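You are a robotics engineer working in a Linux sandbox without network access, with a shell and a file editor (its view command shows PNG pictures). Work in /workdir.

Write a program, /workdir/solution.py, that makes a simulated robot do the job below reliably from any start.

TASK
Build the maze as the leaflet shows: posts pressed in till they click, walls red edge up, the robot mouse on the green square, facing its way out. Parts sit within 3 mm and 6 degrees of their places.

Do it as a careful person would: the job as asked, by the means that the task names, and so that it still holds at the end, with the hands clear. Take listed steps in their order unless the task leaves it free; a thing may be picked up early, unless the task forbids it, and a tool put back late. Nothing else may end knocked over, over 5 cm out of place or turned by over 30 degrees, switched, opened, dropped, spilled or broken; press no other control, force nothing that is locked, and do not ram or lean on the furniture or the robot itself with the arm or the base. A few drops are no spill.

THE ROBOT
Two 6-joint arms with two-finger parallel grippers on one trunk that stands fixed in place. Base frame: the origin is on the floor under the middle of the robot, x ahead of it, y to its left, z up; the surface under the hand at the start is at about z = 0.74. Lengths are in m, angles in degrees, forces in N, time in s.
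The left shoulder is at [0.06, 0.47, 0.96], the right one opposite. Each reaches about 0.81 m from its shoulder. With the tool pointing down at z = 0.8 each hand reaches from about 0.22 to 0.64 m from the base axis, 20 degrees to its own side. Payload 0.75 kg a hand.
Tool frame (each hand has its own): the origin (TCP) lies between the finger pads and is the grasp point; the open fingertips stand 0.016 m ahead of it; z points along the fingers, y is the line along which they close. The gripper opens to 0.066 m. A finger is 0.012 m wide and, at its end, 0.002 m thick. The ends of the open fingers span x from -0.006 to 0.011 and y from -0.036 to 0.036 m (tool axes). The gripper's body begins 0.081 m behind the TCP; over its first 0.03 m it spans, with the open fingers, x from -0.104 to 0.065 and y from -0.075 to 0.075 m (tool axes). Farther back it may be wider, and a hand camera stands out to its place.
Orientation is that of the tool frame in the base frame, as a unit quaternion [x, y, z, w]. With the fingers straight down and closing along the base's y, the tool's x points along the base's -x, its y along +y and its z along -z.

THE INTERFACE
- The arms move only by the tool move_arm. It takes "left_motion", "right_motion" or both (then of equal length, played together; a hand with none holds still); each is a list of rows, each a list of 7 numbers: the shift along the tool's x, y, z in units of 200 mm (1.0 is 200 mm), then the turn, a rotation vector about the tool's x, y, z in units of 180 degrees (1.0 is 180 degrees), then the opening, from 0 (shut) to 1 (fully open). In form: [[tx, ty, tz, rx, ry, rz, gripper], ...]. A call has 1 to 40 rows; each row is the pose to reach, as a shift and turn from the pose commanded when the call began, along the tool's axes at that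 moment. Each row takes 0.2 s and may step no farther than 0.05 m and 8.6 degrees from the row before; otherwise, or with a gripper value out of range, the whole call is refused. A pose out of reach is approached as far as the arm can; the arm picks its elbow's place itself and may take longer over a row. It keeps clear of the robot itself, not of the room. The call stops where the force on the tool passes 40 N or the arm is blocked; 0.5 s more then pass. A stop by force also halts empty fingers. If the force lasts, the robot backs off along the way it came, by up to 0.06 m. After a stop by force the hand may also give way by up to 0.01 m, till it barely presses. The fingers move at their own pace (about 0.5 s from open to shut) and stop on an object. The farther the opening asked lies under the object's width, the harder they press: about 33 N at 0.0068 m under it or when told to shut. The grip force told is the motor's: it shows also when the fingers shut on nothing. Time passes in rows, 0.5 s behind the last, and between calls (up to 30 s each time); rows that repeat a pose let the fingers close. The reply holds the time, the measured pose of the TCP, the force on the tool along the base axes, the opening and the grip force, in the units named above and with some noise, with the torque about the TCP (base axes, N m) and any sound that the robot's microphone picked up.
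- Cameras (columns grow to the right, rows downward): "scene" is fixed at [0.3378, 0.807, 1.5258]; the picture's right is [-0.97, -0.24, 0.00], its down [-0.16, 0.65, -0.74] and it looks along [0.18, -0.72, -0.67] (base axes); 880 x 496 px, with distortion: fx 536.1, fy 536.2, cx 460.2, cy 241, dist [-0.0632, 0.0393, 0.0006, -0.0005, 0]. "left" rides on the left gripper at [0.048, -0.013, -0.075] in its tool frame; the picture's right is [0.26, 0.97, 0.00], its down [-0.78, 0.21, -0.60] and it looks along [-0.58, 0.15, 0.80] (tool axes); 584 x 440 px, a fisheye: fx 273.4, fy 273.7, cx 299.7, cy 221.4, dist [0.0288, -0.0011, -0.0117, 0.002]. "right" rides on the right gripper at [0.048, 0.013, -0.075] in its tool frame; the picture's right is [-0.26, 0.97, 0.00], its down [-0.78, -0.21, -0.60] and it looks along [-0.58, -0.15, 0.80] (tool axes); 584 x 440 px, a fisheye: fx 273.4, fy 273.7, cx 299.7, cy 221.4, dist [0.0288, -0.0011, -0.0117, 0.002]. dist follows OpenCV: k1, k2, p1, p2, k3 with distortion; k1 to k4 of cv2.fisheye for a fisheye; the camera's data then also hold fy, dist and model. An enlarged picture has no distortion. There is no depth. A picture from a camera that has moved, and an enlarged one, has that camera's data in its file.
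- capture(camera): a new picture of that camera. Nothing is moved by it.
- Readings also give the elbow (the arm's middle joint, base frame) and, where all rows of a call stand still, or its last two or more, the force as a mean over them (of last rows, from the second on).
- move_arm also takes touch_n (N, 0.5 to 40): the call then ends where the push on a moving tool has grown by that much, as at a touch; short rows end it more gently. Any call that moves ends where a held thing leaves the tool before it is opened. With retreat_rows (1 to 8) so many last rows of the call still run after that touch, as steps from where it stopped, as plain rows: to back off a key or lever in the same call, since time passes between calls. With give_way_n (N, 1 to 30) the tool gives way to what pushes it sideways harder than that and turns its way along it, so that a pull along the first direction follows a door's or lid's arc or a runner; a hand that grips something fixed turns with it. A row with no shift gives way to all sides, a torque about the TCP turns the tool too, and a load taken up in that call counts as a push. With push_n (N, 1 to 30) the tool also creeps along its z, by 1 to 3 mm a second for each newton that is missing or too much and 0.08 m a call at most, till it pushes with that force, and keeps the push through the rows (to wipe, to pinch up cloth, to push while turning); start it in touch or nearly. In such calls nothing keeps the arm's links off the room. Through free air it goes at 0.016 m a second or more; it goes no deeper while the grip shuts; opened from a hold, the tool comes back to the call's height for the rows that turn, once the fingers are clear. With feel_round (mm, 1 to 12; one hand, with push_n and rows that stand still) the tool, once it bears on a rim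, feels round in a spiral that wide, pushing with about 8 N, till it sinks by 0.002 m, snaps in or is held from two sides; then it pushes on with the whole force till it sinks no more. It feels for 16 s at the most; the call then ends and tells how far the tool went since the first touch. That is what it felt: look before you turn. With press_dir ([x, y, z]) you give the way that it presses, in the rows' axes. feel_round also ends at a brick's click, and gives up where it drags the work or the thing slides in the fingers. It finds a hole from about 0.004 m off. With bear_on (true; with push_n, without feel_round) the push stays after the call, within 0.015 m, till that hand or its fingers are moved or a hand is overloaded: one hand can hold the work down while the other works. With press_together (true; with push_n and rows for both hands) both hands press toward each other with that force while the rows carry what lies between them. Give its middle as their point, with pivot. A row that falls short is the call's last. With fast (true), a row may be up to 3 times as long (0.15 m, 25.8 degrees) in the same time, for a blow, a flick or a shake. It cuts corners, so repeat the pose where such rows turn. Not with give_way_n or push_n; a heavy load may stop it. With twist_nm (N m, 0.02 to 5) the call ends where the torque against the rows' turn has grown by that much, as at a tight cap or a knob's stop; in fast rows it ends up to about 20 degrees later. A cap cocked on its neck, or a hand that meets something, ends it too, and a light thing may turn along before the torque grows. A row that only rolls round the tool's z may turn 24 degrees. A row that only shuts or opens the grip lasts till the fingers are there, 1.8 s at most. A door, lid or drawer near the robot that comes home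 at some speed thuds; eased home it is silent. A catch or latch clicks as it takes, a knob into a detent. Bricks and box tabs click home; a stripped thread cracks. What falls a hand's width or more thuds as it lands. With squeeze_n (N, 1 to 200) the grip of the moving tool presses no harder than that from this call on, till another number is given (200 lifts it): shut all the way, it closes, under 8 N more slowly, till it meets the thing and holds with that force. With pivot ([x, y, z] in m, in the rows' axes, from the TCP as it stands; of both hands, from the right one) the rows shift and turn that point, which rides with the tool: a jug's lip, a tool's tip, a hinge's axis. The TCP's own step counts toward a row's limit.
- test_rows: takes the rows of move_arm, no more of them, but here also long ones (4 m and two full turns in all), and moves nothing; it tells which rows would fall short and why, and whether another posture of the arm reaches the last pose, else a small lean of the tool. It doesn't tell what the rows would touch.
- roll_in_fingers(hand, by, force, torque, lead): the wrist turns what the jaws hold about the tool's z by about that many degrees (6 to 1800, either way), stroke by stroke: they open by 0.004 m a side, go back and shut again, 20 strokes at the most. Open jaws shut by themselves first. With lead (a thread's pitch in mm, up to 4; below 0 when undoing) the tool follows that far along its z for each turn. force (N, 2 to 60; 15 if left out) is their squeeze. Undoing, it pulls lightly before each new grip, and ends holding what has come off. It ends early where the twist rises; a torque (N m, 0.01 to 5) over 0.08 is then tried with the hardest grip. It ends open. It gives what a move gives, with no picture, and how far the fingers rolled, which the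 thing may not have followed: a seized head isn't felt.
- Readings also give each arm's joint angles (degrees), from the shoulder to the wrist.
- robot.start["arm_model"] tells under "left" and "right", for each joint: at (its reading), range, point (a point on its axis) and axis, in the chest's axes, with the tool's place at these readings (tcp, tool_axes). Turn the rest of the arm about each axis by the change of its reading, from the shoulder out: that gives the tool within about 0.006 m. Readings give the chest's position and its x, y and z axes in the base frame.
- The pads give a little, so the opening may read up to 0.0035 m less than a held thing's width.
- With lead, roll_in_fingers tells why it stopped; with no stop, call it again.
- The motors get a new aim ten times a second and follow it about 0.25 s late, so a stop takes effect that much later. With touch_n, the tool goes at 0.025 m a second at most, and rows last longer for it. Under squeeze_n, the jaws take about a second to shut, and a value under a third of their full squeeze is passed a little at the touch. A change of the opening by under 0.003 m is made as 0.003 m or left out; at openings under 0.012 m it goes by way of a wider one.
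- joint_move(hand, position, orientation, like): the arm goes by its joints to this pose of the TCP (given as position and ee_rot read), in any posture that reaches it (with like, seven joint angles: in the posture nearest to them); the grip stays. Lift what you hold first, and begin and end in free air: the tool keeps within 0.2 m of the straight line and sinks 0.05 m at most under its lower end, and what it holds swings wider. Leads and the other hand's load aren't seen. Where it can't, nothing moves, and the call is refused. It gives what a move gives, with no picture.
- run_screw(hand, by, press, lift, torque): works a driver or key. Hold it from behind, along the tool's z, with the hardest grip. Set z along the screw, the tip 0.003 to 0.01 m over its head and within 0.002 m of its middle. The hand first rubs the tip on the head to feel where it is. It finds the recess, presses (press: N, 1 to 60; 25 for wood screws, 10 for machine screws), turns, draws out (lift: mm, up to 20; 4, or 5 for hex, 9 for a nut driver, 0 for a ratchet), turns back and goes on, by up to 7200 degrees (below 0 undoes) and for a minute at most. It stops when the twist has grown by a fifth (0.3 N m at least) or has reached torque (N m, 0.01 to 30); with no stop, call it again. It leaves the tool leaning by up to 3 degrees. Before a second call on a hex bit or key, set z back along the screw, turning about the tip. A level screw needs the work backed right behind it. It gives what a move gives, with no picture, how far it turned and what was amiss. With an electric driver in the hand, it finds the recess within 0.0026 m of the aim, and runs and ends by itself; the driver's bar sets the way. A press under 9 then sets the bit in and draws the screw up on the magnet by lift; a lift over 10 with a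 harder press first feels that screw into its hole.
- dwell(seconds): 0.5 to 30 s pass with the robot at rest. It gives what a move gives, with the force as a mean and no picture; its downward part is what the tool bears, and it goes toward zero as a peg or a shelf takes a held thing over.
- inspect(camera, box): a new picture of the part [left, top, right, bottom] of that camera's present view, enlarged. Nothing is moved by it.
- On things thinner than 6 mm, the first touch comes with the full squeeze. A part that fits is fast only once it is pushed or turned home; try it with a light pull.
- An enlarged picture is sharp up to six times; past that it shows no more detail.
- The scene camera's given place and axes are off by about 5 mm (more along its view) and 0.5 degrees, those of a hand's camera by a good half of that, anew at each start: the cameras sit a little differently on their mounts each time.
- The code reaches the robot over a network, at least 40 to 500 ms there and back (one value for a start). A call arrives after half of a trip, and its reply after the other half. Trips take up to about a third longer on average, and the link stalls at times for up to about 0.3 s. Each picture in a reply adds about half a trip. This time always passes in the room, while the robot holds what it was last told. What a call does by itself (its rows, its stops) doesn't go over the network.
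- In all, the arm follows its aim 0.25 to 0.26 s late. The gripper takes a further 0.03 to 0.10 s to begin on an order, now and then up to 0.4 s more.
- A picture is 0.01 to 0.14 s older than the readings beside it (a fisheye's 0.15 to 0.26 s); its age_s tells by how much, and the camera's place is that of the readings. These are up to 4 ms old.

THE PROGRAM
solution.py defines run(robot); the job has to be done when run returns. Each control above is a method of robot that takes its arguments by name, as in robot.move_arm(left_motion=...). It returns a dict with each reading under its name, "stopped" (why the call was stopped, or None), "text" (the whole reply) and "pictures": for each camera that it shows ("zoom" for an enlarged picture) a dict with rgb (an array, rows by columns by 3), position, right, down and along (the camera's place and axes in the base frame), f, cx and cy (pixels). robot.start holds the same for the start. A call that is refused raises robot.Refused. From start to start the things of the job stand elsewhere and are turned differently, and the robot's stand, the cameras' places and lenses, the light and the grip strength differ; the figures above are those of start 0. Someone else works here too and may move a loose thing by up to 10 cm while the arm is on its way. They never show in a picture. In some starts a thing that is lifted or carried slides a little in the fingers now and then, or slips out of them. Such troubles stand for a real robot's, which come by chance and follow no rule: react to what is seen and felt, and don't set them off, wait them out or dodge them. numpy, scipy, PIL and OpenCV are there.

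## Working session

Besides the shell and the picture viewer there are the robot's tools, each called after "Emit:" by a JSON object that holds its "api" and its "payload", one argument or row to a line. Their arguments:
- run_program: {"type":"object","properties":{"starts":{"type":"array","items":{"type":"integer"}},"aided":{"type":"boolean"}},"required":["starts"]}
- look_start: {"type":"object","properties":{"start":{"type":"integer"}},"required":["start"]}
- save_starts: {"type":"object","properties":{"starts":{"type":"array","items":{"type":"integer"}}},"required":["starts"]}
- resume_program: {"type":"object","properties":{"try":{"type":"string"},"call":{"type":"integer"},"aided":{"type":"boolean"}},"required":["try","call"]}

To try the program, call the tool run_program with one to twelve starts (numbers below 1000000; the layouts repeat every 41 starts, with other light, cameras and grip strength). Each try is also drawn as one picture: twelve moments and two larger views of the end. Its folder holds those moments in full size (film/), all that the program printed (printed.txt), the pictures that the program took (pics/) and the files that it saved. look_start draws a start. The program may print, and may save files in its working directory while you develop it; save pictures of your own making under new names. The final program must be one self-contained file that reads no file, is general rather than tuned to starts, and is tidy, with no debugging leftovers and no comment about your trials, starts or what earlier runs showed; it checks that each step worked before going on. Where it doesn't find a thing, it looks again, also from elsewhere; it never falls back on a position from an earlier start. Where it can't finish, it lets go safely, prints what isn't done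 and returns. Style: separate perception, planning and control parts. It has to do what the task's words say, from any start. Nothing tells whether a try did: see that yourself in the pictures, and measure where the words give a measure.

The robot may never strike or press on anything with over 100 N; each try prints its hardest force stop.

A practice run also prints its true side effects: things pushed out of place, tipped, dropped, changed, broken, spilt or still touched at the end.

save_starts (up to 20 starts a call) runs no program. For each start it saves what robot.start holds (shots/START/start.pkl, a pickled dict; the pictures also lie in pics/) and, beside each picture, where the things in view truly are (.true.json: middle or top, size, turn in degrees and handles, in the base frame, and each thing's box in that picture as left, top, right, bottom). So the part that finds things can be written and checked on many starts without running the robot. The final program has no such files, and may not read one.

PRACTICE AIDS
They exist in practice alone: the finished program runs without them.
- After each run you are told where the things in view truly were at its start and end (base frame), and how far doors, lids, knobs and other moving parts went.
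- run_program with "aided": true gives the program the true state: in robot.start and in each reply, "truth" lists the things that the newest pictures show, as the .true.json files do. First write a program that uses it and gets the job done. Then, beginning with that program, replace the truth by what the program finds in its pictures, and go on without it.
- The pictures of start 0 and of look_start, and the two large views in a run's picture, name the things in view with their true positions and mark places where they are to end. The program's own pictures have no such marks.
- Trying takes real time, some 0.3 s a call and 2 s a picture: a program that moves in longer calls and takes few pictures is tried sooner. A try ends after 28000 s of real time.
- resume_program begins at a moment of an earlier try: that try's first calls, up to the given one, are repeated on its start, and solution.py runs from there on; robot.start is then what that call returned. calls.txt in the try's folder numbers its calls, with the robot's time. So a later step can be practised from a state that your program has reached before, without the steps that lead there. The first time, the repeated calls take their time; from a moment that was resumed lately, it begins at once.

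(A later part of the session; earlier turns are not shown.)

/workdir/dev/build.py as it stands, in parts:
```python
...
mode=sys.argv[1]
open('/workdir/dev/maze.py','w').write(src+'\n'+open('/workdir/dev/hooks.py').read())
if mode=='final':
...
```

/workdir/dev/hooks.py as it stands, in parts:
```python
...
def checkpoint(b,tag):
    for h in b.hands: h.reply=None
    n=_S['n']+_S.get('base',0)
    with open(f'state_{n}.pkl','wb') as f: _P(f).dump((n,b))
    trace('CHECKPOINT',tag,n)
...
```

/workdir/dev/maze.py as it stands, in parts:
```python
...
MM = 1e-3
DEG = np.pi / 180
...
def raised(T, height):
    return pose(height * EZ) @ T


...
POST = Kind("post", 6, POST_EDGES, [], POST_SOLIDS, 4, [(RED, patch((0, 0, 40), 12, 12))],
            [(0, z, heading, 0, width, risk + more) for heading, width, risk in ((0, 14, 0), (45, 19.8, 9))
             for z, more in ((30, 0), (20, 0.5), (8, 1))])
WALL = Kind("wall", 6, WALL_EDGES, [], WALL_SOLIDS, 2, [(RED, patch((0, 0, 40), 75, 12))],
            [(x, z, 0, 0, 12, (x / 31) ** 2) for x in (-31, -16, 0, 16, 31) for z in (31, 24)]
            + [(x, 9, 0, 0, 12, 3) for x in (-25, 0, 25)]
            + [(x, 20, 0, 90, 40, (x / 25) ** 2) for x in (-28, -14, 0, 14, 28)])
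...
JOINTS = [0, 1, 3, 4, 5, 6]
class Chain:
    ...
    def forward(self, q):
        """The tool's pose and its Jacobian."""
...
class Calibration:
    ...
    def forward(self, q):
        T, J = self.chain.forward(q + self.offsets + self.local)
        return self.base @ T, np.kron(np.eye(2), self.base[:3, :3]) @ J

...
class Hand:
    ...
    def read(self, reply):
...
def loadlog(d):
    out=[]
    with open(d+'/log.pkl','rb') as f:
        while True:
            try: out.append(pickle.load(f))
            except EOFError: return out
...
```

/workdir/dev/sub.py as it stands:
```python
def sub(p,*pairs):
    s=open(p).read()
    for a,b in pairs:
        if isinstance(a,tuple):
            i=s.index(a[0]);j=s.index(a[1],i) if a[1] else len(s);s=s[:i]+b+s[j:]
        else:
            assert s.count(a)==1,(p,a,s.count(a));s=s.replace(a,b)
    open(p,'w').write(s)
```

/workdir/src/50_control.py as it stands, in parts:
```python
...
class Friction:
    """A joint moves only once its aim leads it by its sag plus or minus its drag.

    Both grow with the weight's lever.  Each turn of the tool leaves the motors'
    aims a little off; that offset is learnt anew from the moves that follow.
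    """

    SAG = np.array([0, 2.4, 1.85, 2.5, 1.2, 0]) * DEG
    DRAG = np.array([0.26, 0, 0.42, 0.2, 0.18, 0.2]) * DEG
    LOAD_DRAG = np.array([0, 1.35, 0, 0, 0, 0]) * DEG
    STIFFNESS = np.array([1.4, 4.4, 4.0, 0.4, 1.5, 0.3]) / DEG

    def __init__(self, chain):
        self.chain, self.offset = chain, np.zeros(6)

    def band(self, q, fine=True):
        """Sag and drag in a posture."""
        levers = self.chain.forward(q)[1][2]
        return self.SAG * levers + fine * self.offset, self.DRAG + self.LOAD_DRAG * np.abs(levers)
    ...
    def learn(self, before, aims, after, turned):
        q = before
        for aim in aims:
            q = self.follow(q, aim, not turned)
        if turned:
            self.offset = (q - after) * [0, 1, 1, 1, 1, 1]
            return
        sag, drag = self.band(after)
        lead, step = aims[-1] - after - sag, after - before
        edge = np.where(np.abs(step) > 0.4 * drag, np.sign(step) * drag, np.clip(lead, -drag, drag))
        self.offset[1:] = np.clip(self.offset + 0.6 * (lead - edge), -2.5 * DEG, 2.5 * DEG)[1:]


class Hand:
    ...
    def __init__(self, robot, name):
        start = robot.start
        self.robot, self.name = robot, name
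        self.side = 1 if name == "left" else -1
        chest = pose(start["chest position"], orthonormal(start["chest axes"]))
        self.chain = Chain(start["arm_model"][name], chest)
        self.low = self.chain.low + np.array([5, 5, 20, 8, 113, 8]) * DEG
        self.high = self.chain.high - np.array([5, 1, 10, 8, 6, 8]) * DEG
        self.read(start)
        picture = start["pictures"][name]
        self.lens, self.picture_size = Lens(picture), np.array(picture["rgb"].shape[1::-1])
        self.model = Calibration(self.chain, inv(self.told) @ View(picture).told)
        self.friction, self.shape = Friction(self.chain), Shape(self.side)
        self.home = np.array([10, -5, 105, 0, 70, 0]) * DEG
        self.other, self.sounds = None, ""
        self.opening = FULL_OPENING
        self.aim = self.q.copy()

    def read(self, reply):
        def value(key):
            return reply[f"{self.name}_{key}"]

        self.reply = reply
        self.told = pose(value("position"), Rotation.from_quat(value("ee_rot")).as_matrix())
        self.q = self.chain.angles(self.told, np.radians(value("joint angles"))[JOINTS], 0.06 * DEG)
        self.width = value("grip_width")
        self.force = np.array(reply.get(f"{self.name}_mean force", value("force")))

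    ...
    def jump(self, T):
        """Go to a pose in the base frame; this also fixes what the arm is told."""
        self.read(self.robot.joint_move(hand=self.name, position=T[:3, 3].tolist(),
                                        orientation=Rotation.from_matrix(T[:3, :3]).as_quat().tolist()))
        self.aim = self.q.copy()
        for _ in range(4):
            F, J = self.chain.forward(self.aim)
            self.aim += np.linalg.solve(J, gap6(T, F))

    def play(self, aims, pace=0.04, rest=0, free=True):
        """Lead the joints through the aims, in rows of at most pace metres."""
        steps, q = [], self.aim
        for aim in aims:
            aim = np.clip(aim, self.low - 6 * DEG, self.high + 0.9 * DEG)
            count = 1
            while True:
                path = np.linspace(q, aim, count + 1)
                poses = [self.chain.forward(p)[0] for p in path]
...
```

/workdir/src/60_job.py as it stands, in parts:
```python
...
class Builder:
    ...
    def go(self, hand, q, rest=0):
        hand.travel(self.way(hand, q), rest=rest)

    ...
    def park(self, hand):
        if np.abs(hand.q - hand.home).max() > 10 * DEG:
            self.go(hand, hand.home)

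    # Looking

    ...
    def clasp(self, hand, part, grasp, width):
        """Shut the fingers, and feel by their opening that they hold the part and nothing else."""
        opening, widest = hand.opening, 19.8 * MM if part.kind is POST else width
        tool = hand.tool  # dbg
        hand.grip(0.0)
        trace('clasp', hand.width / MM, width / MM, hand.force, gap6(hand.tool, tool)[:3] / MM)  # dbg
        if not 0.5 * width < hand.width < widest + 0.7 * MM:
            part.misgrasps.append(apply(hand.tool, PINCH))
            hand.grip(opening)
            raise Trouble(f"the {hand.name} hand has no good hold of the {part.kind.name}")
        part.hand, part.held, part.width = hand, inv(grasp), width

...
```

```bash
cd /workdir; for s in 12 15; do awk '/== TAKE mouse/{p=1} p{print} /check mouse/{p=0}' runs/061_start$s/trace.txt | grep -v "CHECK\|twist\|way \|down\|draw\|from" | cut -c1-200; echo; done
```

```text
[659 p127] == TAKE mouse [204.13 297.2  -12.  ] l lean 40 hd -31 roll 30 J2 65 J4 39 J5 26 [-8.  0. 25.] skew 30.00 cost 13.26
[662 p128] locate mouse 149 211 [204.09 297.26 -11.15] moved [-0.04  0.06  0.85  0.09  0.21 -0.99] TRUE d [-0.5  0.1 -0.6] dyaw -0.1 tilt 0/0.2
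[667 p128] clasp 32.00 30.00 [-13.25   1.74   4.34] [ 0.04 -0.02 -0.87]
[668 p128] TROUBLE the left hand has no good hold of the mouse
[672 p128] == TAKE mouse [204.09 297.26 -11.15] l lean 55 hd 7 roll 0 J2 66 J4 -63 J5 26 [-7.  0. 27.] skew 20.00 cost 17.33
[674 p129] locate mouse 167 219 [206.   297.44 -11.25] moved [ 1.91  0.18 -0.1  -0.54 -0.44 -0.41] TRUE d [-1.3 -0.2 -0.5] dyaw 0.3 tilt 0/0.5
[679 p129] clasp 19.10 20.00 [-8.39  4.37  4.87] [ 1.19  0.7  -0.23]
[682 p130] examine 158 195 slip [-1.61 -0.72  2.31  0.65 -1.01  0.06] board 0 0 [0. 0. 0.] at [209.3  297.57  32.62] TRUE d [-0.7 -0.6 -0.4] dyaw -0.6 tilt 1/0.5
[682 p130] == PUT mouse relay [-210.    0.  -12.] l lean 54 hd -89 roll 0 J2 41 J4 104 J5 37 cost 7.43
[685 p131] examine 157 196 slip [ 0.04 -0.2  -0.33  0.52 -0.54  0.42] board 3 3 [ 0.05 -0.    0.38] at [-215.01    5.07    4.44] TRUE d [ 0.   0.2 -0.2] dyaw 0.7 tilt 0/0.8
[692 p132] release
[695 p133] check mouse 170 209 [-207.23   -1.02  -12.14] moved [ 2.77 -1.02 -0.14  0.35 -0.01 -0.65] TRUE d [-0.8  0.6  0.4] dyaw -0.4 tilt 0/0.3
[695 p133] == TAKE mouse [-207.23   -1.02  -12.14] l lean 5 hd -91 roll 0 J2 51 J4 3 J5 64 [ 0.  0. 27.] skew 0.00 cost 0.64
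[697 p134] locate mouse 188 232 [-207.18   -0.65  -12.75] moved [ 0.05  0.37 -0.61  0.26  0.09 -0.11] TRUE d [-0.8  0.3  1. ] dyaw -0.2 tilt 0/0.6
[702 p134] clasp 19.10 20.00 [-7.01 10.55  3.22] [ 0.23 -0.06 -0.3 ]
[705 p135] examine 177 201 slip [ 1.53 -0.54  0.57  0.08  0.62 -0.34] board 29 29 [ 0.07 -0.27 -0.02] at [-209.04    2.04   29.02] TRUE d [-0.3  0.   1.3] dyaw -0.4 tilt 2/2.4
[705 p135] == PUT mouse goal [-90.5 135.    0. ] l lean 6 hd 1 roll 0 J2 45 J4 -5 J5 60 cost 0.15
[707 p136] examine 141 201 slip [ 0.01  0.05 -0.04 -0.06 -0.06  0.06] board 107 112 [-0.23 -0.22 -0.26] at [-97.55 140.69  15.52] TRUE d [-0.8  0.4  0.7] dyaw 0.1 tilt 1/0.5
[711 p136] release
[714 p137] check mouse 182 232 [-91.15 133.86  -1.07] moved [-0.65 -1.14 -1.07 -0.12  0.79 -0.87] TRUE d [-0.6  0.1  1.3] dyaw -0.1 tilt 0/0.8

[885 p160] == TAKE mouse [207.24 272.53 -12.  ] l lean 30 hd -20 roll 30 J2 65 J4 5 J5 26 [-8.  0. 25.] skew 30.00 cost 12.73
[888 p161] locate mouse 168 213 [207.29 272.99 -11.98] moved [ 0.05  0.46  0.02  0.07  0.35 -0.96] TRUE d [-0.7 -0.7  0.2] dyaw -0.3 tilt 0/0.4
[893 p161] clasp 32.00 30.00 [-16.14   4.11   3.58] [ 0.8   0.88 -0.21]
[894 p161] TROUBLE the left hand has no good hold of the mouse
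[898 p161] == TAKE mouse [207.29 272.99 -11.98] l lean 35 hd -26 roll 30 J2 64 J4 20 J5 22 [-8.  0. 25.] skew 30.00 cost 18.58
[900 p162] locate mouse 163 211 [208.41 274.36 -11.77] moved [ 1.11  1.38  0.21 -0.12 -0.02  0.06] TRUE d [-0.8 -0.1  0. ] dyaw -0.4 tilt 0/0.3
[905 p162] clasp 32.00 30.00 [-3.36  0.2   2.18] [1.73 0.04 1.17]
[906 p162] TROUBLE the left hand has no good hold of the mouse
[910 p162] == TAKE mouse [208.41 274.36 -11.77] l lean 50 hd -2 roll 0 J2 65 J4 -40 J5 19 [ 0.  0. 27.] skew 30.00 cost 22.51
[912 p163] locate mouse 148 218 [211.76 276.01 -10.97] moved [ 3.36  1.64  0.8   0.37 -0.14  0.71] TRUE d [-1.1 -1.6 -0.8] dyaw -0.1 tilt 0/0.4
[917 p163] clasp 19.20 20.00 [-7.7   2.85  3.61] [ 0.98 -0.09  0.81]
[920 p164] examine 167 206 slip [ 0.49  0.65 -0.77  1.13  0.14  0.41] board 0 0 [-0.  0.  0.] at [210.01 274.76  38.11] TRUE d [-1.2 -0.8 -0.8] dyaw 0.3 tilt 3/2.5
[920 p164] == PUT mouse relay [-210.    0.  -12.] l lean 50 hd -104 roll 0 J2 44 J4 79 J5 39 cost 6.75
[922 p165] examine 168 203 slip [ 0.04 -0.   -0.01 -0.12 -0.1  -0.14] board 3 9 [-0.41 -0.3   0.36] at [-215.59    8.28    3.5 ] TRUE d [-0.1  0.2 -0.3] dyaw 0.2 tilt 0/0.2
[929 p166] release
[932 p167] check mouse 175 212 [-209.76    1.24  -12.07] moved [ 0.24  1.24 -0.07  0.35 -0.04  0.95] TRUE d [0.1 0.3 0.3] dyaw 0.0 tilt 0/0.4
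[932 p167] == TAKE mouse [-209.76    1.24  -12.07] l lean 5 hd -105 roll -0 J2 49 J4 3 J5 59 [ 0.  0. 27.] skew 0.00 cost 0.64
[934 p168] locate mouse 183 229 [-209.7     1.18  -13.13] moved [ 0.06 -0.05 -1.06  0.38 -0.13 -0.23] TRUE d [0.1 0.5 1.4] dyaw 0.3 tilt 0/0.8
[939 p168] clasp 18.80 20.00 [-1.27  3.04  3.1 ] [ 0.83 -1.55  0.11]
[942 p169] examine 170 198 slip [-0.31  0.95 -0.24 -0.06  0.41 -0.47] board 29 29 [ 0.14 -0.05 -0.04] at [-210.82    4.25   26.58] TRUE d [-0.  -0.2  0.7] dyaw -0.1 tilt 1/2.3
[942 p169] == PUT mouse goal [-90.5 135.    0. ] l lean 5 hd -1 roll -0 J2 43 J4 -5 J5 54 cost 0.15
[944 p170] examine 142 201 slip [ 0.03  0.09  0.03 -0.13  0.11  0.09] board 99 104 [-0.14 -0.29 -0.21] at [-97.5  141.56  14.67] TRUE d [-0.1 -0.5  0.6] dyaw 0.1 tilt 1/0.3
[948 p170] release
[951 p171] check mouse 185 236 [-91.07 135.95  -0.9 ] moved [-0.57  0.95 -0.9  -0.09  0.51 -1.7 ] TRUE d [-0.6  0.1  1.2] dyaw -0.3 tilt 0/0.5
```

```bash
cd /workdir; n=$(grep -n TROUBLE runs/061_start10/trace.txt | head -1 | cut -d: -f1); sed -n "$((n-6)),$((n+330))p" runs/061_start10/trace.txt | grep -v "CHECK\|twist\|way \|down\|draw\|  from\|fix\|feel\|recheck" | sed -E 's/board ([0-9]+ [0-9]+) \[[^]]*\]/board \1/' | cut -c1-190 | head -90
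```

```text
[441 p89] clasp 10.90 12.00 [-11.71  -0.14   2.94] [ 0.51  0.4  -0.01]
[443 p89] TEXT move_arm stopped in row 4 (right hand): the held thing left the tool; the commanded pose is now the measured one ['stopped in row 4 (right hand): the held thing left the tool;
[444 p89] TROUBLE the right arm was held up: stopped in row 4 (right hand): the held thing left the tool; the commanded pose is now the measured one
[447 p90] survey [  31.2 -311.3] True
[449 p91] scrutinise wall 2 131 142 sure 0.02 [  34.23 -331.98   -6.14] True TRUE d [ 0.3 -0.2  0.1] dyaw -0.0 tilt 90/90.0
[451 p92] scrutinise wall 3 216 240 sure 0.60 [  34.29 -332.04   -6.14] True TRUE d [ 0.3 -0.1 -0.1] dyaw -0.0 tilt 90/89.4
[451 p92] == TAKE wall [  34.29 -332.04   -6.14] r lean 15 hd 80 roll 1 J2 48 J4 17 J5 53 [-14.   0.  20.] skew 0.00 cost 0.60
[453 p93] locate wall 60 68 [  34.27 -331.89   -6.91] moved [-0.01  0.15 -0.77  0.17 -0.06 -0.  ] TRUE d [ 0.3 -0.3  0.7] dyaw -0.0 tilt 90/89.4
[458 p93] clasp 38.90 40.00 [-9.84 -2.07  2.61] [1.31 1.19 0.49]
[461 p94] examine 51 64 slip [ 1.08 -0.04  1.27  0.11  0.08  0.01] board 96 110 at [  32.34 -331.98   35.14] TRUE d [ 0.2 -0.1  0.1] dyaw -0.4 tilt 88/87.9
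[461 p94] == HANDOVER 9.87 r lean -31 hd 95 roll 29 J2 38 J4 51 J5 43 l lean -18 hd -99 roll -37 J2 35 J4 45 J5 49
[463 p95] examine 52 64 slip [ 0.35 -0.16  0.65  0.88 -2.11 -0.05] board 119 128 at [-172.07  -11.02   90.9 ] TRUE d [ 0.6 -0.4  0.6] dyaw 2.0 tilt 61/61.8
[465 p96] locate wall 85 92 [-171.38  -11.34   91.85] moved [ 0.69 -0.32  0.94  1.51  0.97  0.82] TRUE d [-0.1 -0.  -0.4] dyaw 0.3 tilt 61/61.4
[465 p96]    miss [-9.05  4.24  7.84]
[466 p96]    miss [-0.02 -3.47  0.12]
[466 p96]    miss [-6.07  2.57  9.89]
[467 p96]    miss [-0.68 -3.74 -0.28]
[468 p96]    miss [-0.94 -4.4  -0.6 ]
[469 p96]    miss [-1.08 -4.41 -0.79]
[470 p96]    miss [-1.51 -4.64 -1.01]
[471 p96]    miss [-1.47 -4.4  -1.11]
[472 p96]    miss [-7.05  1.3   7.85]
[473 p96]    miss [ 0.15 -2.81 -0.3 ]
[474 p96]    miss [-0.14 -3.26 -0.01]
[475 p96]    miss [-0.01 -3.24  0.09]
[476 p96]    miss [ 0.09 -3.08  0.1 ]
[477 p96]    miss [ 0.27 -3.05  0.21]
[479 p96] clasp 11.30 12.00 [-1.85  1.76  0.66] [ 0.56  0.13 -0.3 ]
[483 p97] examine 78 90 slip [-3.72  0.89 -0.83 -0.79 -0.83 -0.93] board 124 126 at [-169.25  -12.48   91.27] TRUE d [-0.2  0.1  1.1] dyaw -0.3 tilt 61/61.1
[483 p97] == PUT wall goal [-45.  45.  20.] l lean 34 hd -91 roll -0 J2 51 J4 35 J5 54 cost 1.76
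[485 p98] examine 75 82 slip [ 1.3  -0.43  0.57  0.81  2.19  0.53] board 162 170 at [-57.28  45.7   52.46] TRUE d [0.1 1.  0.6] dyaw 0.2 tilt 2/2.2
[487 p99] both 139 166 moved [ 0.18  0.62  0.65 -0.26 -0.05  0.43] board 404 504 from [-0.47 -0.47  0.75] TRUE d [ 0.9  0.3 -0.1] dyaw -0.2 tilt 2/2.0
[490 p100] examine 74 82 slip [-0.14 -0.2   0.87  0.36  0.35  0.34] board 157 166 at [-58.01  44.91  50.37] TRUE d [-0.2  1.3  0.6] dyaw 0.2 tilt 1/0.9
[492 p101] both 124 160 moved [-0.1  -0.35  2.62 -0.7  -0.49 -0.39] board 405 506 from [-0.47 -0.46  0.75] TRUE d [ 1.1  1.5 -2. ] dyaw 0.6 tilt 1/0.0
[504 p102] examine 74 80 slip [ 1.42 -0.25  1.84  0.68  0.02 -0.31] board 150 159 at [-56.13  47.5   48.03] TRUE d [-0.3  1.6 -0. ] dyaw 0.6 tilt 1/1.2
[506 p103] both 127 162 moved [ 0.02 -0.49  1.2  -1.36 -0.08  0.04] board 399 504 from [-0.47 -0.46  0.75] TRUE d [ 0.7  0.6 -0.2] dyaw 0.5 tilt 1/1.6
[520 p104] examine 76 80 slip [ 0.96 -0.14  0.62  0.24  1.06  0.05] board 151 158 at [-55.37  46.06  50.45] TRUE d [0.2 1.3 0.5] dyaw 0.5 tilt 1/1.1
[522 p105] both 150 161 moved [-0.03  0.73  0.26  0.09 -0.15  0.07] board 401 504 from [-0.47 -0.47  0.75] TRUE d [0.3 0.6 0.3] dyaw 0.4 tilt 1/1.2
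[537 p106] examine 73 80 slip [-0.58  0.21  0.74 -0.07 -0.16 -0.23] board 156 165 at [-57.77  41.97  50.38] TRUE d [-0.4  1.   0.6] dyaw -0.3 tilt 0/0.5
[539 p107] both 139 162 moved [-0.06  0.41  1.09 -0.81 -0.15  0.03] board 414 516 from [-0.47 -0.47  0.75] TRUE d [ 0.7  1.3 -0.5] dyaw 0.7 tilt 0/1.0
[554 p108] examine 74 82 slip [ 0.48  0.14  0.95 -0.05  0.88 -0.18] board 153 168 at [-53.81  48.89  48.43] TRUE d [-0.3  0.5  0.6] dyaw -0.0 tilt 1/1.2
[556 p109] both 148 161 moved [-0.04 -0.37  0.7  -0.8  -0.25 -0.19] board 393 498 from [-0.47 -0.47  0.75] TRUE d [-0.2  0.6 -0.1] dyaw 0.1 tilt 1/0.4
[568 p110] examine 74 81 slip [ 0.56  0.05  0.35  0.04  0.63 -0.25] board 151 160 at [-54.93  48.14  49.69] TRUE d [-0.3  1.1  0.3] dyaw 0.1 tilt 1/1.2
[570 p111] both 136 162 moved [ 0.04 -0.64  0.86 -1.12 -0.14 -0.07] board 401 502 from [-0.47 -0.46  0.75] TRUE d [ 0.7  0.4 -0.6] dyaw 0.1 tilt 1/0.7
[582 p111] TROUBLE the wall does not go in
[583 p111] == PUT wall goal [-45.  45.  20.] l lean 34 hd -90 roll 0 J2 50 J4 35 J5 53 cost 4.75
[585 p112] examine 71 78 slip [-0.2  -0.15  0.34  0.1  -0.09  0.49] board 149 158 at [-54.72  48.49  49.38] TRUE d [ 0.6  1.5 -0.4] dyaw 0.8 tilt 2/0.3
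[587 p113] both 140 162 moved [0.15 0.38 0.27 0.01 0.16 0.47] board 402 500 from [-0.47 -0.47  0.75] TRUE d [0.4 0.2 0.3] dyaw 0.3 tilt 1/0.4
[599 p114] examine 73 81 slip [ 1.06 -0.02  0.49  0.11  1.22 -0.18] board 150 167 at [-57.89  45.4   49.05] TRUE d [-0.3  1.1 -0. ] dyaw 0.4 tilt 2/1.6
[601 p115] both 128 162 moved [ 0.01 -0.36  1.29 -1.38 -0.12  0.02] board 405 505 from [-0.47 -0.46  0.75] TRUE d [ 0.7  1.  -0.3] dyaw 0.4 tilt 2/0.6
[615 p116] examine 72 79 slip [ 0.58 -0.44  0.82  0.75  0.6   0.26] board 151 169 at [-58.22  44.42  48.47] TRUE d [-0.1  0.9  0.5] dyaw 0.3 tilt 1/1.3
[617 p117] both 135 160 moved [ 0.   -0.31  1.23 -1.32 -0.16 -0.03] board 391 496 from [-0.47 -0.47  0.75] TRUE d [ 1.   0.8 -0.7] dyaw 0.3 tilt 1/0.8
[630 p118] examine 76 81 slip [ 0.83  0.24  0.99 -0.18  1.3  -0.37] board 149 165 at [-54.49  49.    49.47] TRUE d [0.3 1.5 0.5] dyaw -0.0 tilt 2/1.6
[632 p119] both 136 159 moved [-0.04 -0.96  1.33 -1.73 -0.35 -0.37] board 402 500 from [-0.47 -0.46  0.75] TRUE d [ 0.4  0.9 -0.8] dyaw 0.3 tilt 1/0.3
[645 p120] examine 75 81 slip [ 1.4   0.17  0.62 -0.08  1.55 -0.59] board 155 168 at [-54.41  49.13  50.  ] TRUE d [0.2 1.5 0. ] dyaw -0.0 tilt 2/1.8
[647 p121] both 138 160 moved [-0.07 -0.73  1.23 -1.48 -0.34 -0.36] board 407 501 from [-0.47 -0.47  0.75] TRUE d [ 0.4  0.7 -0.2] dyaw 0.3 tilt 2/0.4
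[657 p121]    sink [-44.42  44.45   7.71] [-8.6  5.7  3.3]
[658 p121]    sink [-43.74  44.22   0.49] [-6.2  5.1  2.9]
[659 p121] release
[662 p122] check wall 49 50 [-45.31  44.62  -0.26] moved [-0.31 -0.38 -0.26  0.23 -0.01 -0.17] TRUE d [0.3 0.5 0.3] dyaw 0.2 tilt 0/0.2
[662 p122] == TAKE wall [ -95.92 -342.81  -12.  ] r lean 15 hd 107 roll 0 J2 31 J4 20 J5 49 [ 0.  0. 31.] skew 0.00 cost 0.25
[665 p123] locate wall 79 86 [ -95.84 -342.7   -12.47] moved [ 0.08  0.11 -0.47 -0.04  0.02 -0.09] TRUE d [-0.2 -0.3  0.5] dyaw 0.3 tilt 0/0.0
[670 p123] clasp 10.90 12.00 [-7.08 -1.51  3.15] [ 0.62  0.91 -0.2 ]
[673 p124] examine 82 91 slip [-0.11  0.16 -0.52 -0.48  0.02 -0.07] board 37 43 at [ -99.07 -342.5    29.07] TRUE d [ 0.6  0.4 -0.1] dyaw -0.3 tilt 1/1.5
[673 p124] == PUT wall relay [-210.    0.  -12.] r lean 15 hd 88 roll -0 J2 44 J4 11 J5 46 cost 5.03
[675 p125] examine 82 91 slip [-0.08 -0.09  0.24  0.07 -0.05 -0.08] board 3 3 at [-213.79   -7.08    3.2 ] TRUE d [-0.1  0.2  0.8] dyaw -0.0 tilt 0/0.4
[677 p126] both 144 171 moved [ 0.06 -0.27  0.05 -0.23 -0.07 -0.16] board 142 179 from [0.43 0.77 0.47] TRUE d [0.9 0.3 0.7] dyaw 0.1 tilt 0/0.5
[682 p126] release
[685 p127] check wall 73 87 [-209.23   -0.32  -12.56] moved [ 0.77 -0.32 -0.56  0.09  0.05  0.35] TRUE d [ 0.2 -0.6  0.6] dyaw -0.3 tilt 0/0.1
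[685 p127] == TAKE wall [-209.23   -0.32  -12.56] l lean 15 hd -90 roll -0 J2 45 J4 9 J5 49 [ 0.  0. 31.] skew 0.00 cost 0.01
[688 p128] locate wall 83 86 [-208.84   -0.5   -12.72] moved [ 0.39 -0.18 -0.15  0.04  0.01  0.14] TRUE d [-0.2 -0.5  0.7] dyaw -0.5 tilt 0/0.1
[696 p128] clasp 10.90 12.00 [-5.88  8.32  2.41] [ 0.11 -0.42 -0.  ]
[699 p129] examine 90 92 slip [ 1.35  0.63 -3.05 -0.67 -0.52 -0.53] board 28 28 at [-214.82    1.39   27.33] TRUE d [-0.2 -0.2  0.7] dyaw -0.2 tilt 1/0.6
[699 p129] == PUT wall goal [-90.  90.   0.] l lean 14 hd -3 roll -1 J2 46 J4 -15 J5 55 cost 0.01
[701 p130] examine 88 91 slip [-0.18 -0.08  0.2   0.3  -0.17  0.24] board 150 160 at [-100.29   91.11   52.66] TRUE d [-0.7 -0.3  0.3] dyaw 0.2 tilt 0/0.5
[716 p131] examine 87 91 slip [ 0.13 -0.12 -0.11  0.17  0.2   0.06] board 154 158 at [-99.59  93.42  51.85] TRUE d [-0.6  0.6  0.1] dyaw 0.6 tilt 1/0.4
[729 p132] examine 85 91 slip [ 0.04 -0.05 -0.02  0.09  0.08  0.03] board 153 158 at [-97.86  93.8   53.34] TRUE d [-0.2  0.2  0.7] dyaw 0.6 tilt 1/0.2
```

```bash
cd /workdir; awk -F'[][ ]' '$2>=490 && $2<=540' runs/061_start10/trace.txt | grep -v "CHECK\|way \|examine\|both\|draw" | cut -c1-150; echo ...;  awk -F'[][ ]' '$2>=699 && $2<=760' runs/061_start10/trace.txt | grep -v "CHECK\|way \|draw" | sed -E 's/board ([0-9]+ [0-9]+) \[[^]]*\]/board \1/'| cut -c1-170
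```

```text
[493 p101]  twist [-0.03  0.03  1.57]
[493 p101]    from [-6.29 -9.26 11.99]
[494 p101]    down 4.49 [-1.1  -6.91  7.39]
[495 p101]    down 0.75 [-0.43 -6.3   2.52]
[496 p101]    down 0.00 [ 1.12 -6.12  1.79]
[497 p101]    fix [ 1.77 -5.99  1.74]
[498 p101]    fix [ 2.79 -5.98  1.7 ]
[499 p101]    fix [ 3.65 -5.92  1.76]
[500 p101]    feel [-2.  0.] [ 1.21 -5.45  2.16] [-12.36  -1.4    6.3 ]
[501 p101]    feel [1.71 0.  ] [ 3.76 -4.77  1.79] [-13.18  -2.58   5.9 ]
[507 p103]  twist [ 1.12 -1.08  0.54]
[507 p103]    from [-6.51 -7.09  8.23]
[508 p103]    down 2.61 [ 0.01 -5.74  6.17]
[509 p103]    down 0.00 [-0.09 -5.39  1.71]
[510 p103]    fix [ 0.71 -5.13  0.07]
[511 p103]    fix [ 1.15 -4.9   0.2 ]
[512 p103]    fix [ 1.34 -4.67  0.27]
[513 p103]    feel [-2.  0.] [-0.78 -4.85  0.98] [-10.53  -1.45   4.1 ]
[514 p103]    feel [-0.28  0.  ] [ 0.65 -4.45  0.88] [-10.85  -2.57   4.6 ]
[515 p103]    feel [1.15 0.  ] [ 1.12 -4.41  0.78] [-15.07  -1.99   5.2 ]
[516 p103]    feel [2.15 0.  ] [ 1.47 -4.37  1.09] [-15.29  -2.19   5.5 ]
[517 p103]    feel [3.15 0.  ] [ 2.31 -4.93  0.64] [-14.89  -2.63   5.3 ]
[523 p105]  twist [-1.14 -0.21  0.38]
[523 p105]    from [-5.82 -4.79  9.71]
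[524 p105]    down 3.36 [-1.73 -3.35  6.17]
[525 p105]    down 0.18 [-0.73 -2.96  1.59]
[526 p105]    down 0.00 [ 0.63 -2.98  1.23]
[527 p105]    fix [ 0.65 -2.85 -0.1 ]
[528 p105]    fix [ 0.71 -2.78 -0.1 ]
[529 p105]    fix [ 0.88 -2.79 -0.11]
[530 p105]    feel [-2.  0.] [-0.34 -2.57  0.72] [-10.87  -1.4    3.4 ]
[531 p105]    feel [0.16 0.  ] [ 1.   -2.45  0.47] [-12.45  -2.05   3.7 ]
[532 p105]    feel [1.5 0. ] [ 1.88 -2.45  0.56] [-13.07  -1.4    3.7 ]
[533 p105]    feel [2.5 0. ] [ 2.99 -2.35  0.64] [-12.6   -2.19   2.6 ]
[534 p105]    feel [3.5 0. ] [ 3.89 -2.47  0.44] [-12.18  -2.35   3.7 ]
[540 p107]  twist [ 0.97 -0.33  0.66]
[540 p107]    from [ -4.6  -10.66  10.47]
...
[699 p129] examine 90 92 slip [ 1.35  0.63 -3.05 -0.67 -0.52 -0.53] board 28 28 at [-214.82    1.39   27.33] TRUE d [-0.2 -0.2  0.7] dyaw -0.2 tilt 1/0.6
[699 p129] == PUT wall goal [-90.  90.   0.] l lean 14 hd -3 roll -1 J2 46 J4 -15 J5 55 cost 0.01
[701 p130] examine 88 91 slip [-0.18 -0.08  0.2   0.3  -0.17  0.24] board 150 160 at [-100.29   91.11   52.66] TRUE d [-0.7 -0.3  0.3] dyaw 0.2 tilt 0/0.5
[701 p130]  twist [ 0.47 -0.03  1.24]
[701 p130]    from [-5.31 -6.17 11.66]
[702 p130]    down 4.33 [-0.25 -3.65  4.52]
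[703 p130]    down 0.67 [ 0.3  -3.64  1.44]
[704 p130]    down 0.00 [ 0.53 -3.54 -0.16]
[705 p130]    fix [ 0.72 -3.5  -0.15]
[706 p130]    fix [ 0.86 -3.36 -0.15]
[707 p130]    fix [ 1.   -3.37 -0.16]
[708 p130]    feel [-2.  0.] [-1.28 -3.63 -0.75] [-10.46   0.41   3.2 ]
[709 p130]    feel [-1.28 -3.63] [-0.57 -3.5  -0.75] [-9.52  0.87  4.  ]
[710 p130]    feel [-0.07  0.  ] [ 0.27 -3.57 -0.75] [-8.56  0.12  3.6 ]
[711 p130]    feel [0.93 0.  ] [ 1.26 -3.28 -0.84] [-11.53   0.1    2.7 ]
[712 p130]    feel [1.93 0.  ] [ 1.97 -3.59 -0.64] [-11.82  -0.17   3.7 ]
[713 p130]    feel [2.93 0.  ] [ 2.33 -3.58 -0.75] [-13.38  -0.11   2.5 ]
[716 p131] examine 87 91 slip [ 0.13 -0.12 -0.11  0.17  0.2   0.06] board 154 158 at [-99.59  93.42  51.85] TRUE d [-0.6  0.6  0.1] dyaw 0.6 tilt 1/0.4
[716 p131]  twist [-0.01 -0.44  0.58]
[716 p131]    from [-6.37 -4.   10.85]
[717 p131]    down 3.93 [-1.21 -4.22  5.54]
[718 p131]    down 0.46 [ 0.57 -4.16  0.66]
[719 p131]    down 0.00 [ 0.77 -4.09  0.57]
[720 p131]    fix [ 1.34 -4.21  0.26]
[721 p131]    fix [ 1.9  -4.3   0.45]
[722 p131]    fix [ 2.03 -4.3   0.35]
[723 p131]    feel [-2.  0.] [-0.19 -4.2  -1.12] [-11.69  -0.46   3.4 ]
[724 p131]    feel [-0.19 -4.2 ] [ 1.22 -3.95 -1.03] [-11.27   1.29   3.6 ]
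[725 p131]    feel [1.72 0.  ] [ 2.49 -4.27 -1.12] [-13.42   0.53   3.  ]
[726 p131]    feel [2.99 0.  ] [ 2.63 -4.28 -1.13] [-13.74  -0.31   4.5 ]
[729 p132] examine 85 91 slip [ 0.04 -0.05 -0.02  0.09  0.08  0.03] board 153 158 at [-97.86  93.8   53.34] TRUE d [-0.2  0.2  0.7] dyaw 0.6 tilt 1/0.2
[729 p132]  twist [-0.03 -0.23  0.56]
[729 p132]    from [-5.36 -3.54 12.34]
[730 p132]    down 4.67 [-0.67 -3.73  4.99]
[731 p132]    down 0.84 [ 0.21 -3.93  0.3 ]
[732 p132]    down 0.00 [ 0.43 -3.86  0.21]
[733 p132]    fix [ 0.5  -3.79  0.21]
[734 p132]    fix [ 0.52 -3.79 -0.7 ]
[735 p132]    fix [ 0.66 -3.65 -0.7 ]
[736 p132]    feel [-2.  0.] [-1.41 -3.7  -0.99] [-10.52   0.5    2.9 ]
[737 p132]    feel [-1.41 -3.7 ] [ 0.19 -3.57 -1.  ] [-11.82   1.62   3.7 ]
[738 p132]    feel [0.69 0.  ] [ 1.54 -3.52 -0.79] [-11.75   0.06   4.1 ]
[739 p132]    feel [2.04 0.  ] [ 1.54 -3.55 -0.81] [-13.24  -0.23   3.1 ]
[740 p132]    feel [3.04 0.  ] [ 1.76 -3.78 -0.89] [-15.2    0.27   3.3 ]
[743 p133] examine 87 91 slip [ 0.03 -0.04 -0.03  0.06  0.07  0.01] board 152 158 at [-99.83  92.    51.8 ] TRUE d [-0.3  0.1  0.2] dyaw -0.3 tilt 1/0.4
[743 p133]  twist [-0.18 -0.33  0.7 ]
[743 p133]    from [-5.57 -4.22 10.8 ]
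[744 p133]    down 3.90 [-0.82 -3.91  5.81]
[745 p133]    down 0.45 [-0.27 -4.31  0.93]
[746 p133]    down 0.00 [-0.14 -4.31  0.43]
[747 p133]    fix [ 0.29 -4.28 -0.67]
[748 p133]    fix [ 0.45 -3.86 -1.26]
[749 p133]    fix [ 0.61 -3.85 -1.37]
[750 p133]    feel [-2.  0.] [-1.37 -3.94 -0.74] [-11.57   1.     2.7 ]
[751 p133]    feel [-0.87  0.  ] [ 0.25 -4.17 -0.74] [-11.44   0.71   3.4 ]
[752 p133]    feel [0.75 0.  ] [ 0.97 -4.19 -0.74] [-11.26  -0.21   3.3 ]
[753 p133]    feel [1.75 0.  ] [ 1.81 -3.97 -0.64] [-11.77   1.22   3.7 ]
[754 p133]    feel [2.75 0.  ] [ 2.54 -3.88 -0.87] [-11.52   0.36   2.9 ]
[757 p134] examine 89 91 slip [ 0.1  -0.04 -0.08  0.05  0.15 -0.01] board 154 158 at [-99.53  94.31  50.7 ] TRUE d [-0.6 -0.3  0.3] dyaw 0.7 tilt 1/0.3
[757 p134]  twist [-0.14 -0.31  0.65]
[757 p134]    from [-6.92 -3.3   9.7 ]
[758 p134]    down 3.35 [ 0.31 -4.03  5.95]
[759 p134]    down 0.18 [ 1.46 -3.92  1.54]
[760 p134]    down 0.00 [ 1.81 -3.85  0.45]
```

```bash
cd /workdir; cat > dev/s3.py <<'E'
exec(open('/workdir/dev/ov.py').read())
# J1 lead after moving, by direction, in windows of calls
for d in sys.argv[1:]:
  n=0;rows={'left':[],'right':[]};marks=[]
  for r in loadlog(d):
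    if r[0]!='keep':
        n+=1
        if r[0]=='joint_move' or r[2].get('stopped'): marks.append((n-1,r[0],r[1].get('hand')))
    elif r[1]=='move':
        name,b,q,batch,band,F,free,off,row,w=r[2]
        st=q[0]-b[0]
        if free and abs(st)>0.1*DEG and len(batch)<4: rows[name].append((n,np.sign(st),(batch[-1][0]-q[0])/DEG))
  print(d,marks)
  for name in rows:
    a=np.array(rows[name]);out=''
    for lo in range(0,n,120):
        s=a[(a[:,0]>=lo)&(a[:,0]<lo+120)]
        p,m=s[s[:,1]>0,2],s[s[:,1]<0,2]
        out+=f" | {lo}: {np.median(p) if len(p) else np.nan:.2f}({len(p)}) {np.median(m) if len(m) else np.nan:.2f}({len(m)})"
    print(' ',name,out)
E
python3 dev/s3.py runs/061_start10 runs/061_start15 runs/061_start0 runs/061_start8 runs/061_start6 runs/060_start2
```

```text
runs/061_start10 [(1, 'joint_move', 'left'), (2, 'joint_move', 'right'), (443, 'move_arm', None), (444, 'joint_move', 'right')]
  left  | 0: nan(0) 0.29(2) | 120: nan(0) -0.22(2) | 240: 0.25(2) -0.20(2) | 360: -0.08(4) -0.03(1) | 480: nan(0) -0.79(4) | 600: nan(0) -0.72(4) | 720: nan(0) nan(0) | 840: nan(0) -0.74(2) | 960: nan(0) -0.58(3)
  right  | 0: 0.30(1) nan(0) | 120: nan(0) -0.22(1) | 240: nan(0) nan(0) | 360: 0.31(1) nan(0) | 480: nan(0) -0.21(1) | 600: 0.22(1) nan(0) | 720: 0.13(4) nan(0) | 840: 0.28(3) -0.23(4) | 960: 0.11(3) nan(0)
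runs/061_start15 [(1, 'joint_move', 'left'), (2, 'joint_move', 'right'), (462, 'move_arm', None), (463, 'joint_move', 'left')]
  left  | 0: 0.26(2) nan(0) | 120: 0.28(3) -0.32(1) | 240: 0.24(2) -0.24(1) | 360: 0.26(3) nan(0) | 480: 0.25(5) -0.28(2) | 600: nan(0) nan(0) | 720: nan(0) -0.25(1) | 840: 0.26(3) -0.29(2) | 960: nan(0) nan(0)
  right  | 0: 0.26(2) nan(0) | 120: 0.24(1) -0.25(2) | 240: 0.17(2) -0.30(4) | 360: nan(0) nan(0) | 480: 0.11(1) -0.35(1) | 600: 0.15(1) -0.44(3) | 720: 0.06(3) -0.59(1) | 840: 0.03(3) -0.26(1) | 960: nan(0) nan(0)
runs/061_start0 [(1, 'joint_move', 'left'), (2, 'joint_move', 'right')]
  left  | 0: nan(0) -0.32(1) | 120: 0.37(1) -0.09(2) | 240: 0.24(4) -0.26(4) | 360: 0.23(2) -0.24(1) | 480: 0.23(1) nan(0) | 600: 0.33(1) -0.15(2)
  right  | 0: 0.33(1) nan(0) | 120: 0.44(1) nan(0) | 240: nan(0) nan(0) | 360: 0.29(2) nan(0) | 480: 0.41(3) nan(0) | 600: 0.23(3) -0.30(1)
runs/061_start8 [(1, 'joint_move', 'left'), (2, 'joint_move', 'right')]
  left  | 0: nan(0) -0.33(1) | 120: 0.31(1) -0.34(3) | 240: 0.04(1) nan(0) | 360: 0.20(1) -0.31(1) | 480: 0.16(3) -0.23(1) | 600: 0.14(1) -0.46(2) | 720: nan(0) nan(0)
  right  | 0: 0.40(1) nan(0) | 120: 0.27(2) nan(0) | 240: nan(0) nan(0) | 360: 0.35(2) nan(0) | 480: 0.47(1) nan(0) | 600: 0.18(3) -0.15(2) | 720: nan(0) nan(0)
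runs/061_start6 [(1, 'joint_move', 'left'), (2, 'joint_move', 'right')]
  left  | 0: 0.22(1) -0.30(1) | 120: 0.19(1) -0.19(2) | 240: 0.16(3) -0.25(3) | 360: 0.20(3) -0.25(2) | 480: 0.18(4) nan(0) | 600: nan(0) -0.24(3)
  right  | 0: nan(0) -0.21(1) | 120: nan(0) -0.27(3) | 240: nan(0) nan(0) | 360: nan(0) nan(0) | 480: 0.15(6) -0.30(3) | 600: nan(0) nan(0)
runs/060_start2 [(1, 'joint_move', 'left'), (2, 'joint_move', 'right')]
  left  | 0: nan(0) -0.38(1) | 120: 0.28(2) -0.35(2) | 240: 0.19(1) -0.42(3) | 360: 0.17(2) -0.35(2) | 480: nan(0) -0.28(2) | 600: nan(0) -0.26(4) | 720: 0.24(2) -0.30(1)
  right  | 0: nan(0) nan(0) | 120: 0.25(1) nan(0) | 240: nan(0) -0.35(1) | 360: nan(0) -0.26(1) | 480: 0.34(5) nan(0) | 600: 0.24(4) -0.32(3) | 720: nan(0) nan(0)
```

```bash
cd /workdir; cat > dev/s4.py <<'E'
exec(open('/workdir/dev/ov.py').read())
data=[]
for d in sorted(glob.glob('runs/06[01]_*')):
  seq={'left':[],'right':[]}
  for r in loadlog(d):
    if r[0]=='keep' and r[1]=='move':
        name,b,q,batch,band,F,free,off,row,w=r[2]
        seq[name].append((b[0]/DEG,q[0]/DEG,batch[:,0]/DEG,free,np.abs(row[3:6]).max()>3e-4))
  data+= [(d,s) for s in seq.values()]
def ev(rate,keepturn,drag,sel):
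    E=[]
    for d,s in data:
        if not sel(d): continue
        off=0
        for b,q,aims,free,turned in s:
            p=b
            for a in aims: p=np.clip(p,a-off-drag,a-off+drag)
            if free and not turned and len(aims)<4: E.append(p-q)
            if not free: continue
            if turned: off*=keepturn;continue
            lead,step=aims[-1]-q-off,q-b
            edge=np.sign(step)*drag if abs(step)>0.4*drag else np.clip(lead,-drag,drag)
            off+=rate*(lead-edge)
    E=np.array(E);return f'{np.sqrt((E**2).mean()):.3f} p95 {np.percentile(np.abs(E),95):.3f}'
for drag in(0.26,0.3):
  for rate,k in((0,0),(0.3,0),(0.3,1),(0.6,0),(0.6,0.5),(0.6,1),(0.9,0.5),(0.9,1)):
    print(drag,rate,k,'clean',ev(rate,k,drag,lambda d:'start10' not in d and 'start15' not in d),' upset',ev(rate,k,drag,lambda d:'start10' in d or 'start15' in d))
E
python3 dev/s4.py
```

```text
0.26 0 0 clean 0.092 p95 0.184  upset 0.207 p95 0.468
0.26 0.3 0 clean 0.065 p95 0.141  upset 0.122 p95 0.280
0.26 0.3 1 clean 0.072 p95 0.157  upset 0.061 p95 0.133
0.26 0.6 0 clean 0.059 p95 0.130  upset 0.100 p95 0.211
0.26 0.6 0.5 clean 0.059 p95 0.131  upset 0.077 p95 0.160
0.26 0.6 1 clean 0.070 p95 0.155  upset 0.058 p95 0.123
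0.26 0.9 0.5 clean 0.059 p95 0.132  upset 0.074 p95 0.148
0.26 0.9 1 clean 0.072 p95 0.162  upset 0.061 p95 0.122
0.3 0 0 clean 0.073 p95 0.151  upset 0.184 p95 0.430
0.3 0.3 0 clean 0.058 p95 0.126  upset 0.110 p95 0.256
0.3 0.3 1 clean 0.062 p95 0.134  upset 0.055 p95 0.114
0.3 0.6 0 clean 0.056 p95 0.120  upset 0.093 p95 0.196
0.3 0.6 0.5 clean 0.055 p95 0.119  upset 0.073 p95 0.145
0.3 0.6 1 clean 0.062 p95 0.128  upset 0.053 p95 0.100
0.3 0.9 0.5 clean 0.056 p95 0.122  upset 0.071 p95 0.134
0.3 0.9 1 clean 0.065 p95 0.140  upset 0.055 p95 0.110
```

```bash
cd /workdir; cat > /tmp/ed.py <<'E'
exec(open('dev/sub.py').read())
sub('src/50_control.py',
('DRAG = np.array([0.26,','DRAG = np.array([0.3,'),
('''            self.offset = (q - after) * [0, 1, 1, 1, 1, 1]
''','''            self.offset = np.r_[0.5 * self.offset[0], (q - after)[1:]]
'''),
('self.offset[1:] = np.clip(self.offset + 0.6 * (lead - edge), -2.5 * DEG, 2.5 * DEG)[1:]','self.offset = np.clip(self.offset + 0.6 * (lead - edge), -self.LEEWAY, self.LEEWAY)'),
('''    STIFFNESS =''','''    LEEWAY = np.array([0.7, 2.5, 2.5, 2.5, 2.5, 2.5]) * DEG
    STIFFNESS ='''),
('''        self.reply = reply
''','''        self.readings = list(value("joint angles"))
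'''),
('np.radians(value("joint angles"))[JOINTS]','np.radians(self.readings)[JOINTS]'),
('''        self.read(self.robot.joint_move(hand=self.name, position=T[:3, 3].tolist(),
''','''        self.read(self.robot.joint_move(hand=self.name, position=T[:3, 3].tolist(), like=self.readings,
'''),
('''                self.aim = self.q.copy()
                with contextlib.suppress(self.robot.Refused):
                    self.jump(raised(self.told, 15 * MM))
''','''                self.other.read(reply)
                self.resume(15 * MM)
                self.other.resume(10 * MM)
'''),
('''    def play(self''','''    def resume(self, lift):
        """After a stop, which makes both arms forget what they were told, tell this one anew."""
        self.aim = self.q.copy()
        with contextlib.suppress(self.robot.Refused):
            self.jump(raised(self.told, lift))

    def play(self'''))
sub('src/60_job.py',
('''            self.go(hand, hand.home)
''','''            self.go(hand, hand.home)
            hand.jump(hand.chain.forward(hand.aim)[0])
'''),
('''19.8 * MM if part.kind is POST else width
''','''{POST: 21 * MM, WALL: width + 0.7 * MM}.get(part.kind, width + 4 * MM)
'''),
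('< widest + 0.7 * MM:','< widest:'))
s=open('dev/hooks.py').read().replace("    for h in b.hands: h.reply=None\n","");open('dev/hooks.py','w').write(s)
E
python3 /tmp/ed.py && python3 dev/build.py dev; grep -n "reply\b" src/*.py | grep -v "reply\[\|(reply\|reply =\|reply.get"; cat dev/e18a.py
```

```text
src/50_control.py:72:    def read(self, reply):
def PICK(r): return [0,3,7,10,12,13]
_fetch=Builder.fetch
_seen=set()
def _f(s,step):
    _fetch(s,step);n=s.steps.index(step)
    if n in DROPS and n not in _seen and step.part.hand:
        _seen.add(n);_S['slip']=_rng.uniform(0.15,1.0)
Builder.fetch=_f
_run0=run
def run(robot):
    global _rng,DROPS
    _rng=np.random.default_rng(int(abs(robot.start['left_position'][0])*1e4))
    DROPS=PICK(_rng);trace('DROPS',DROPS);_run0(robot)
```

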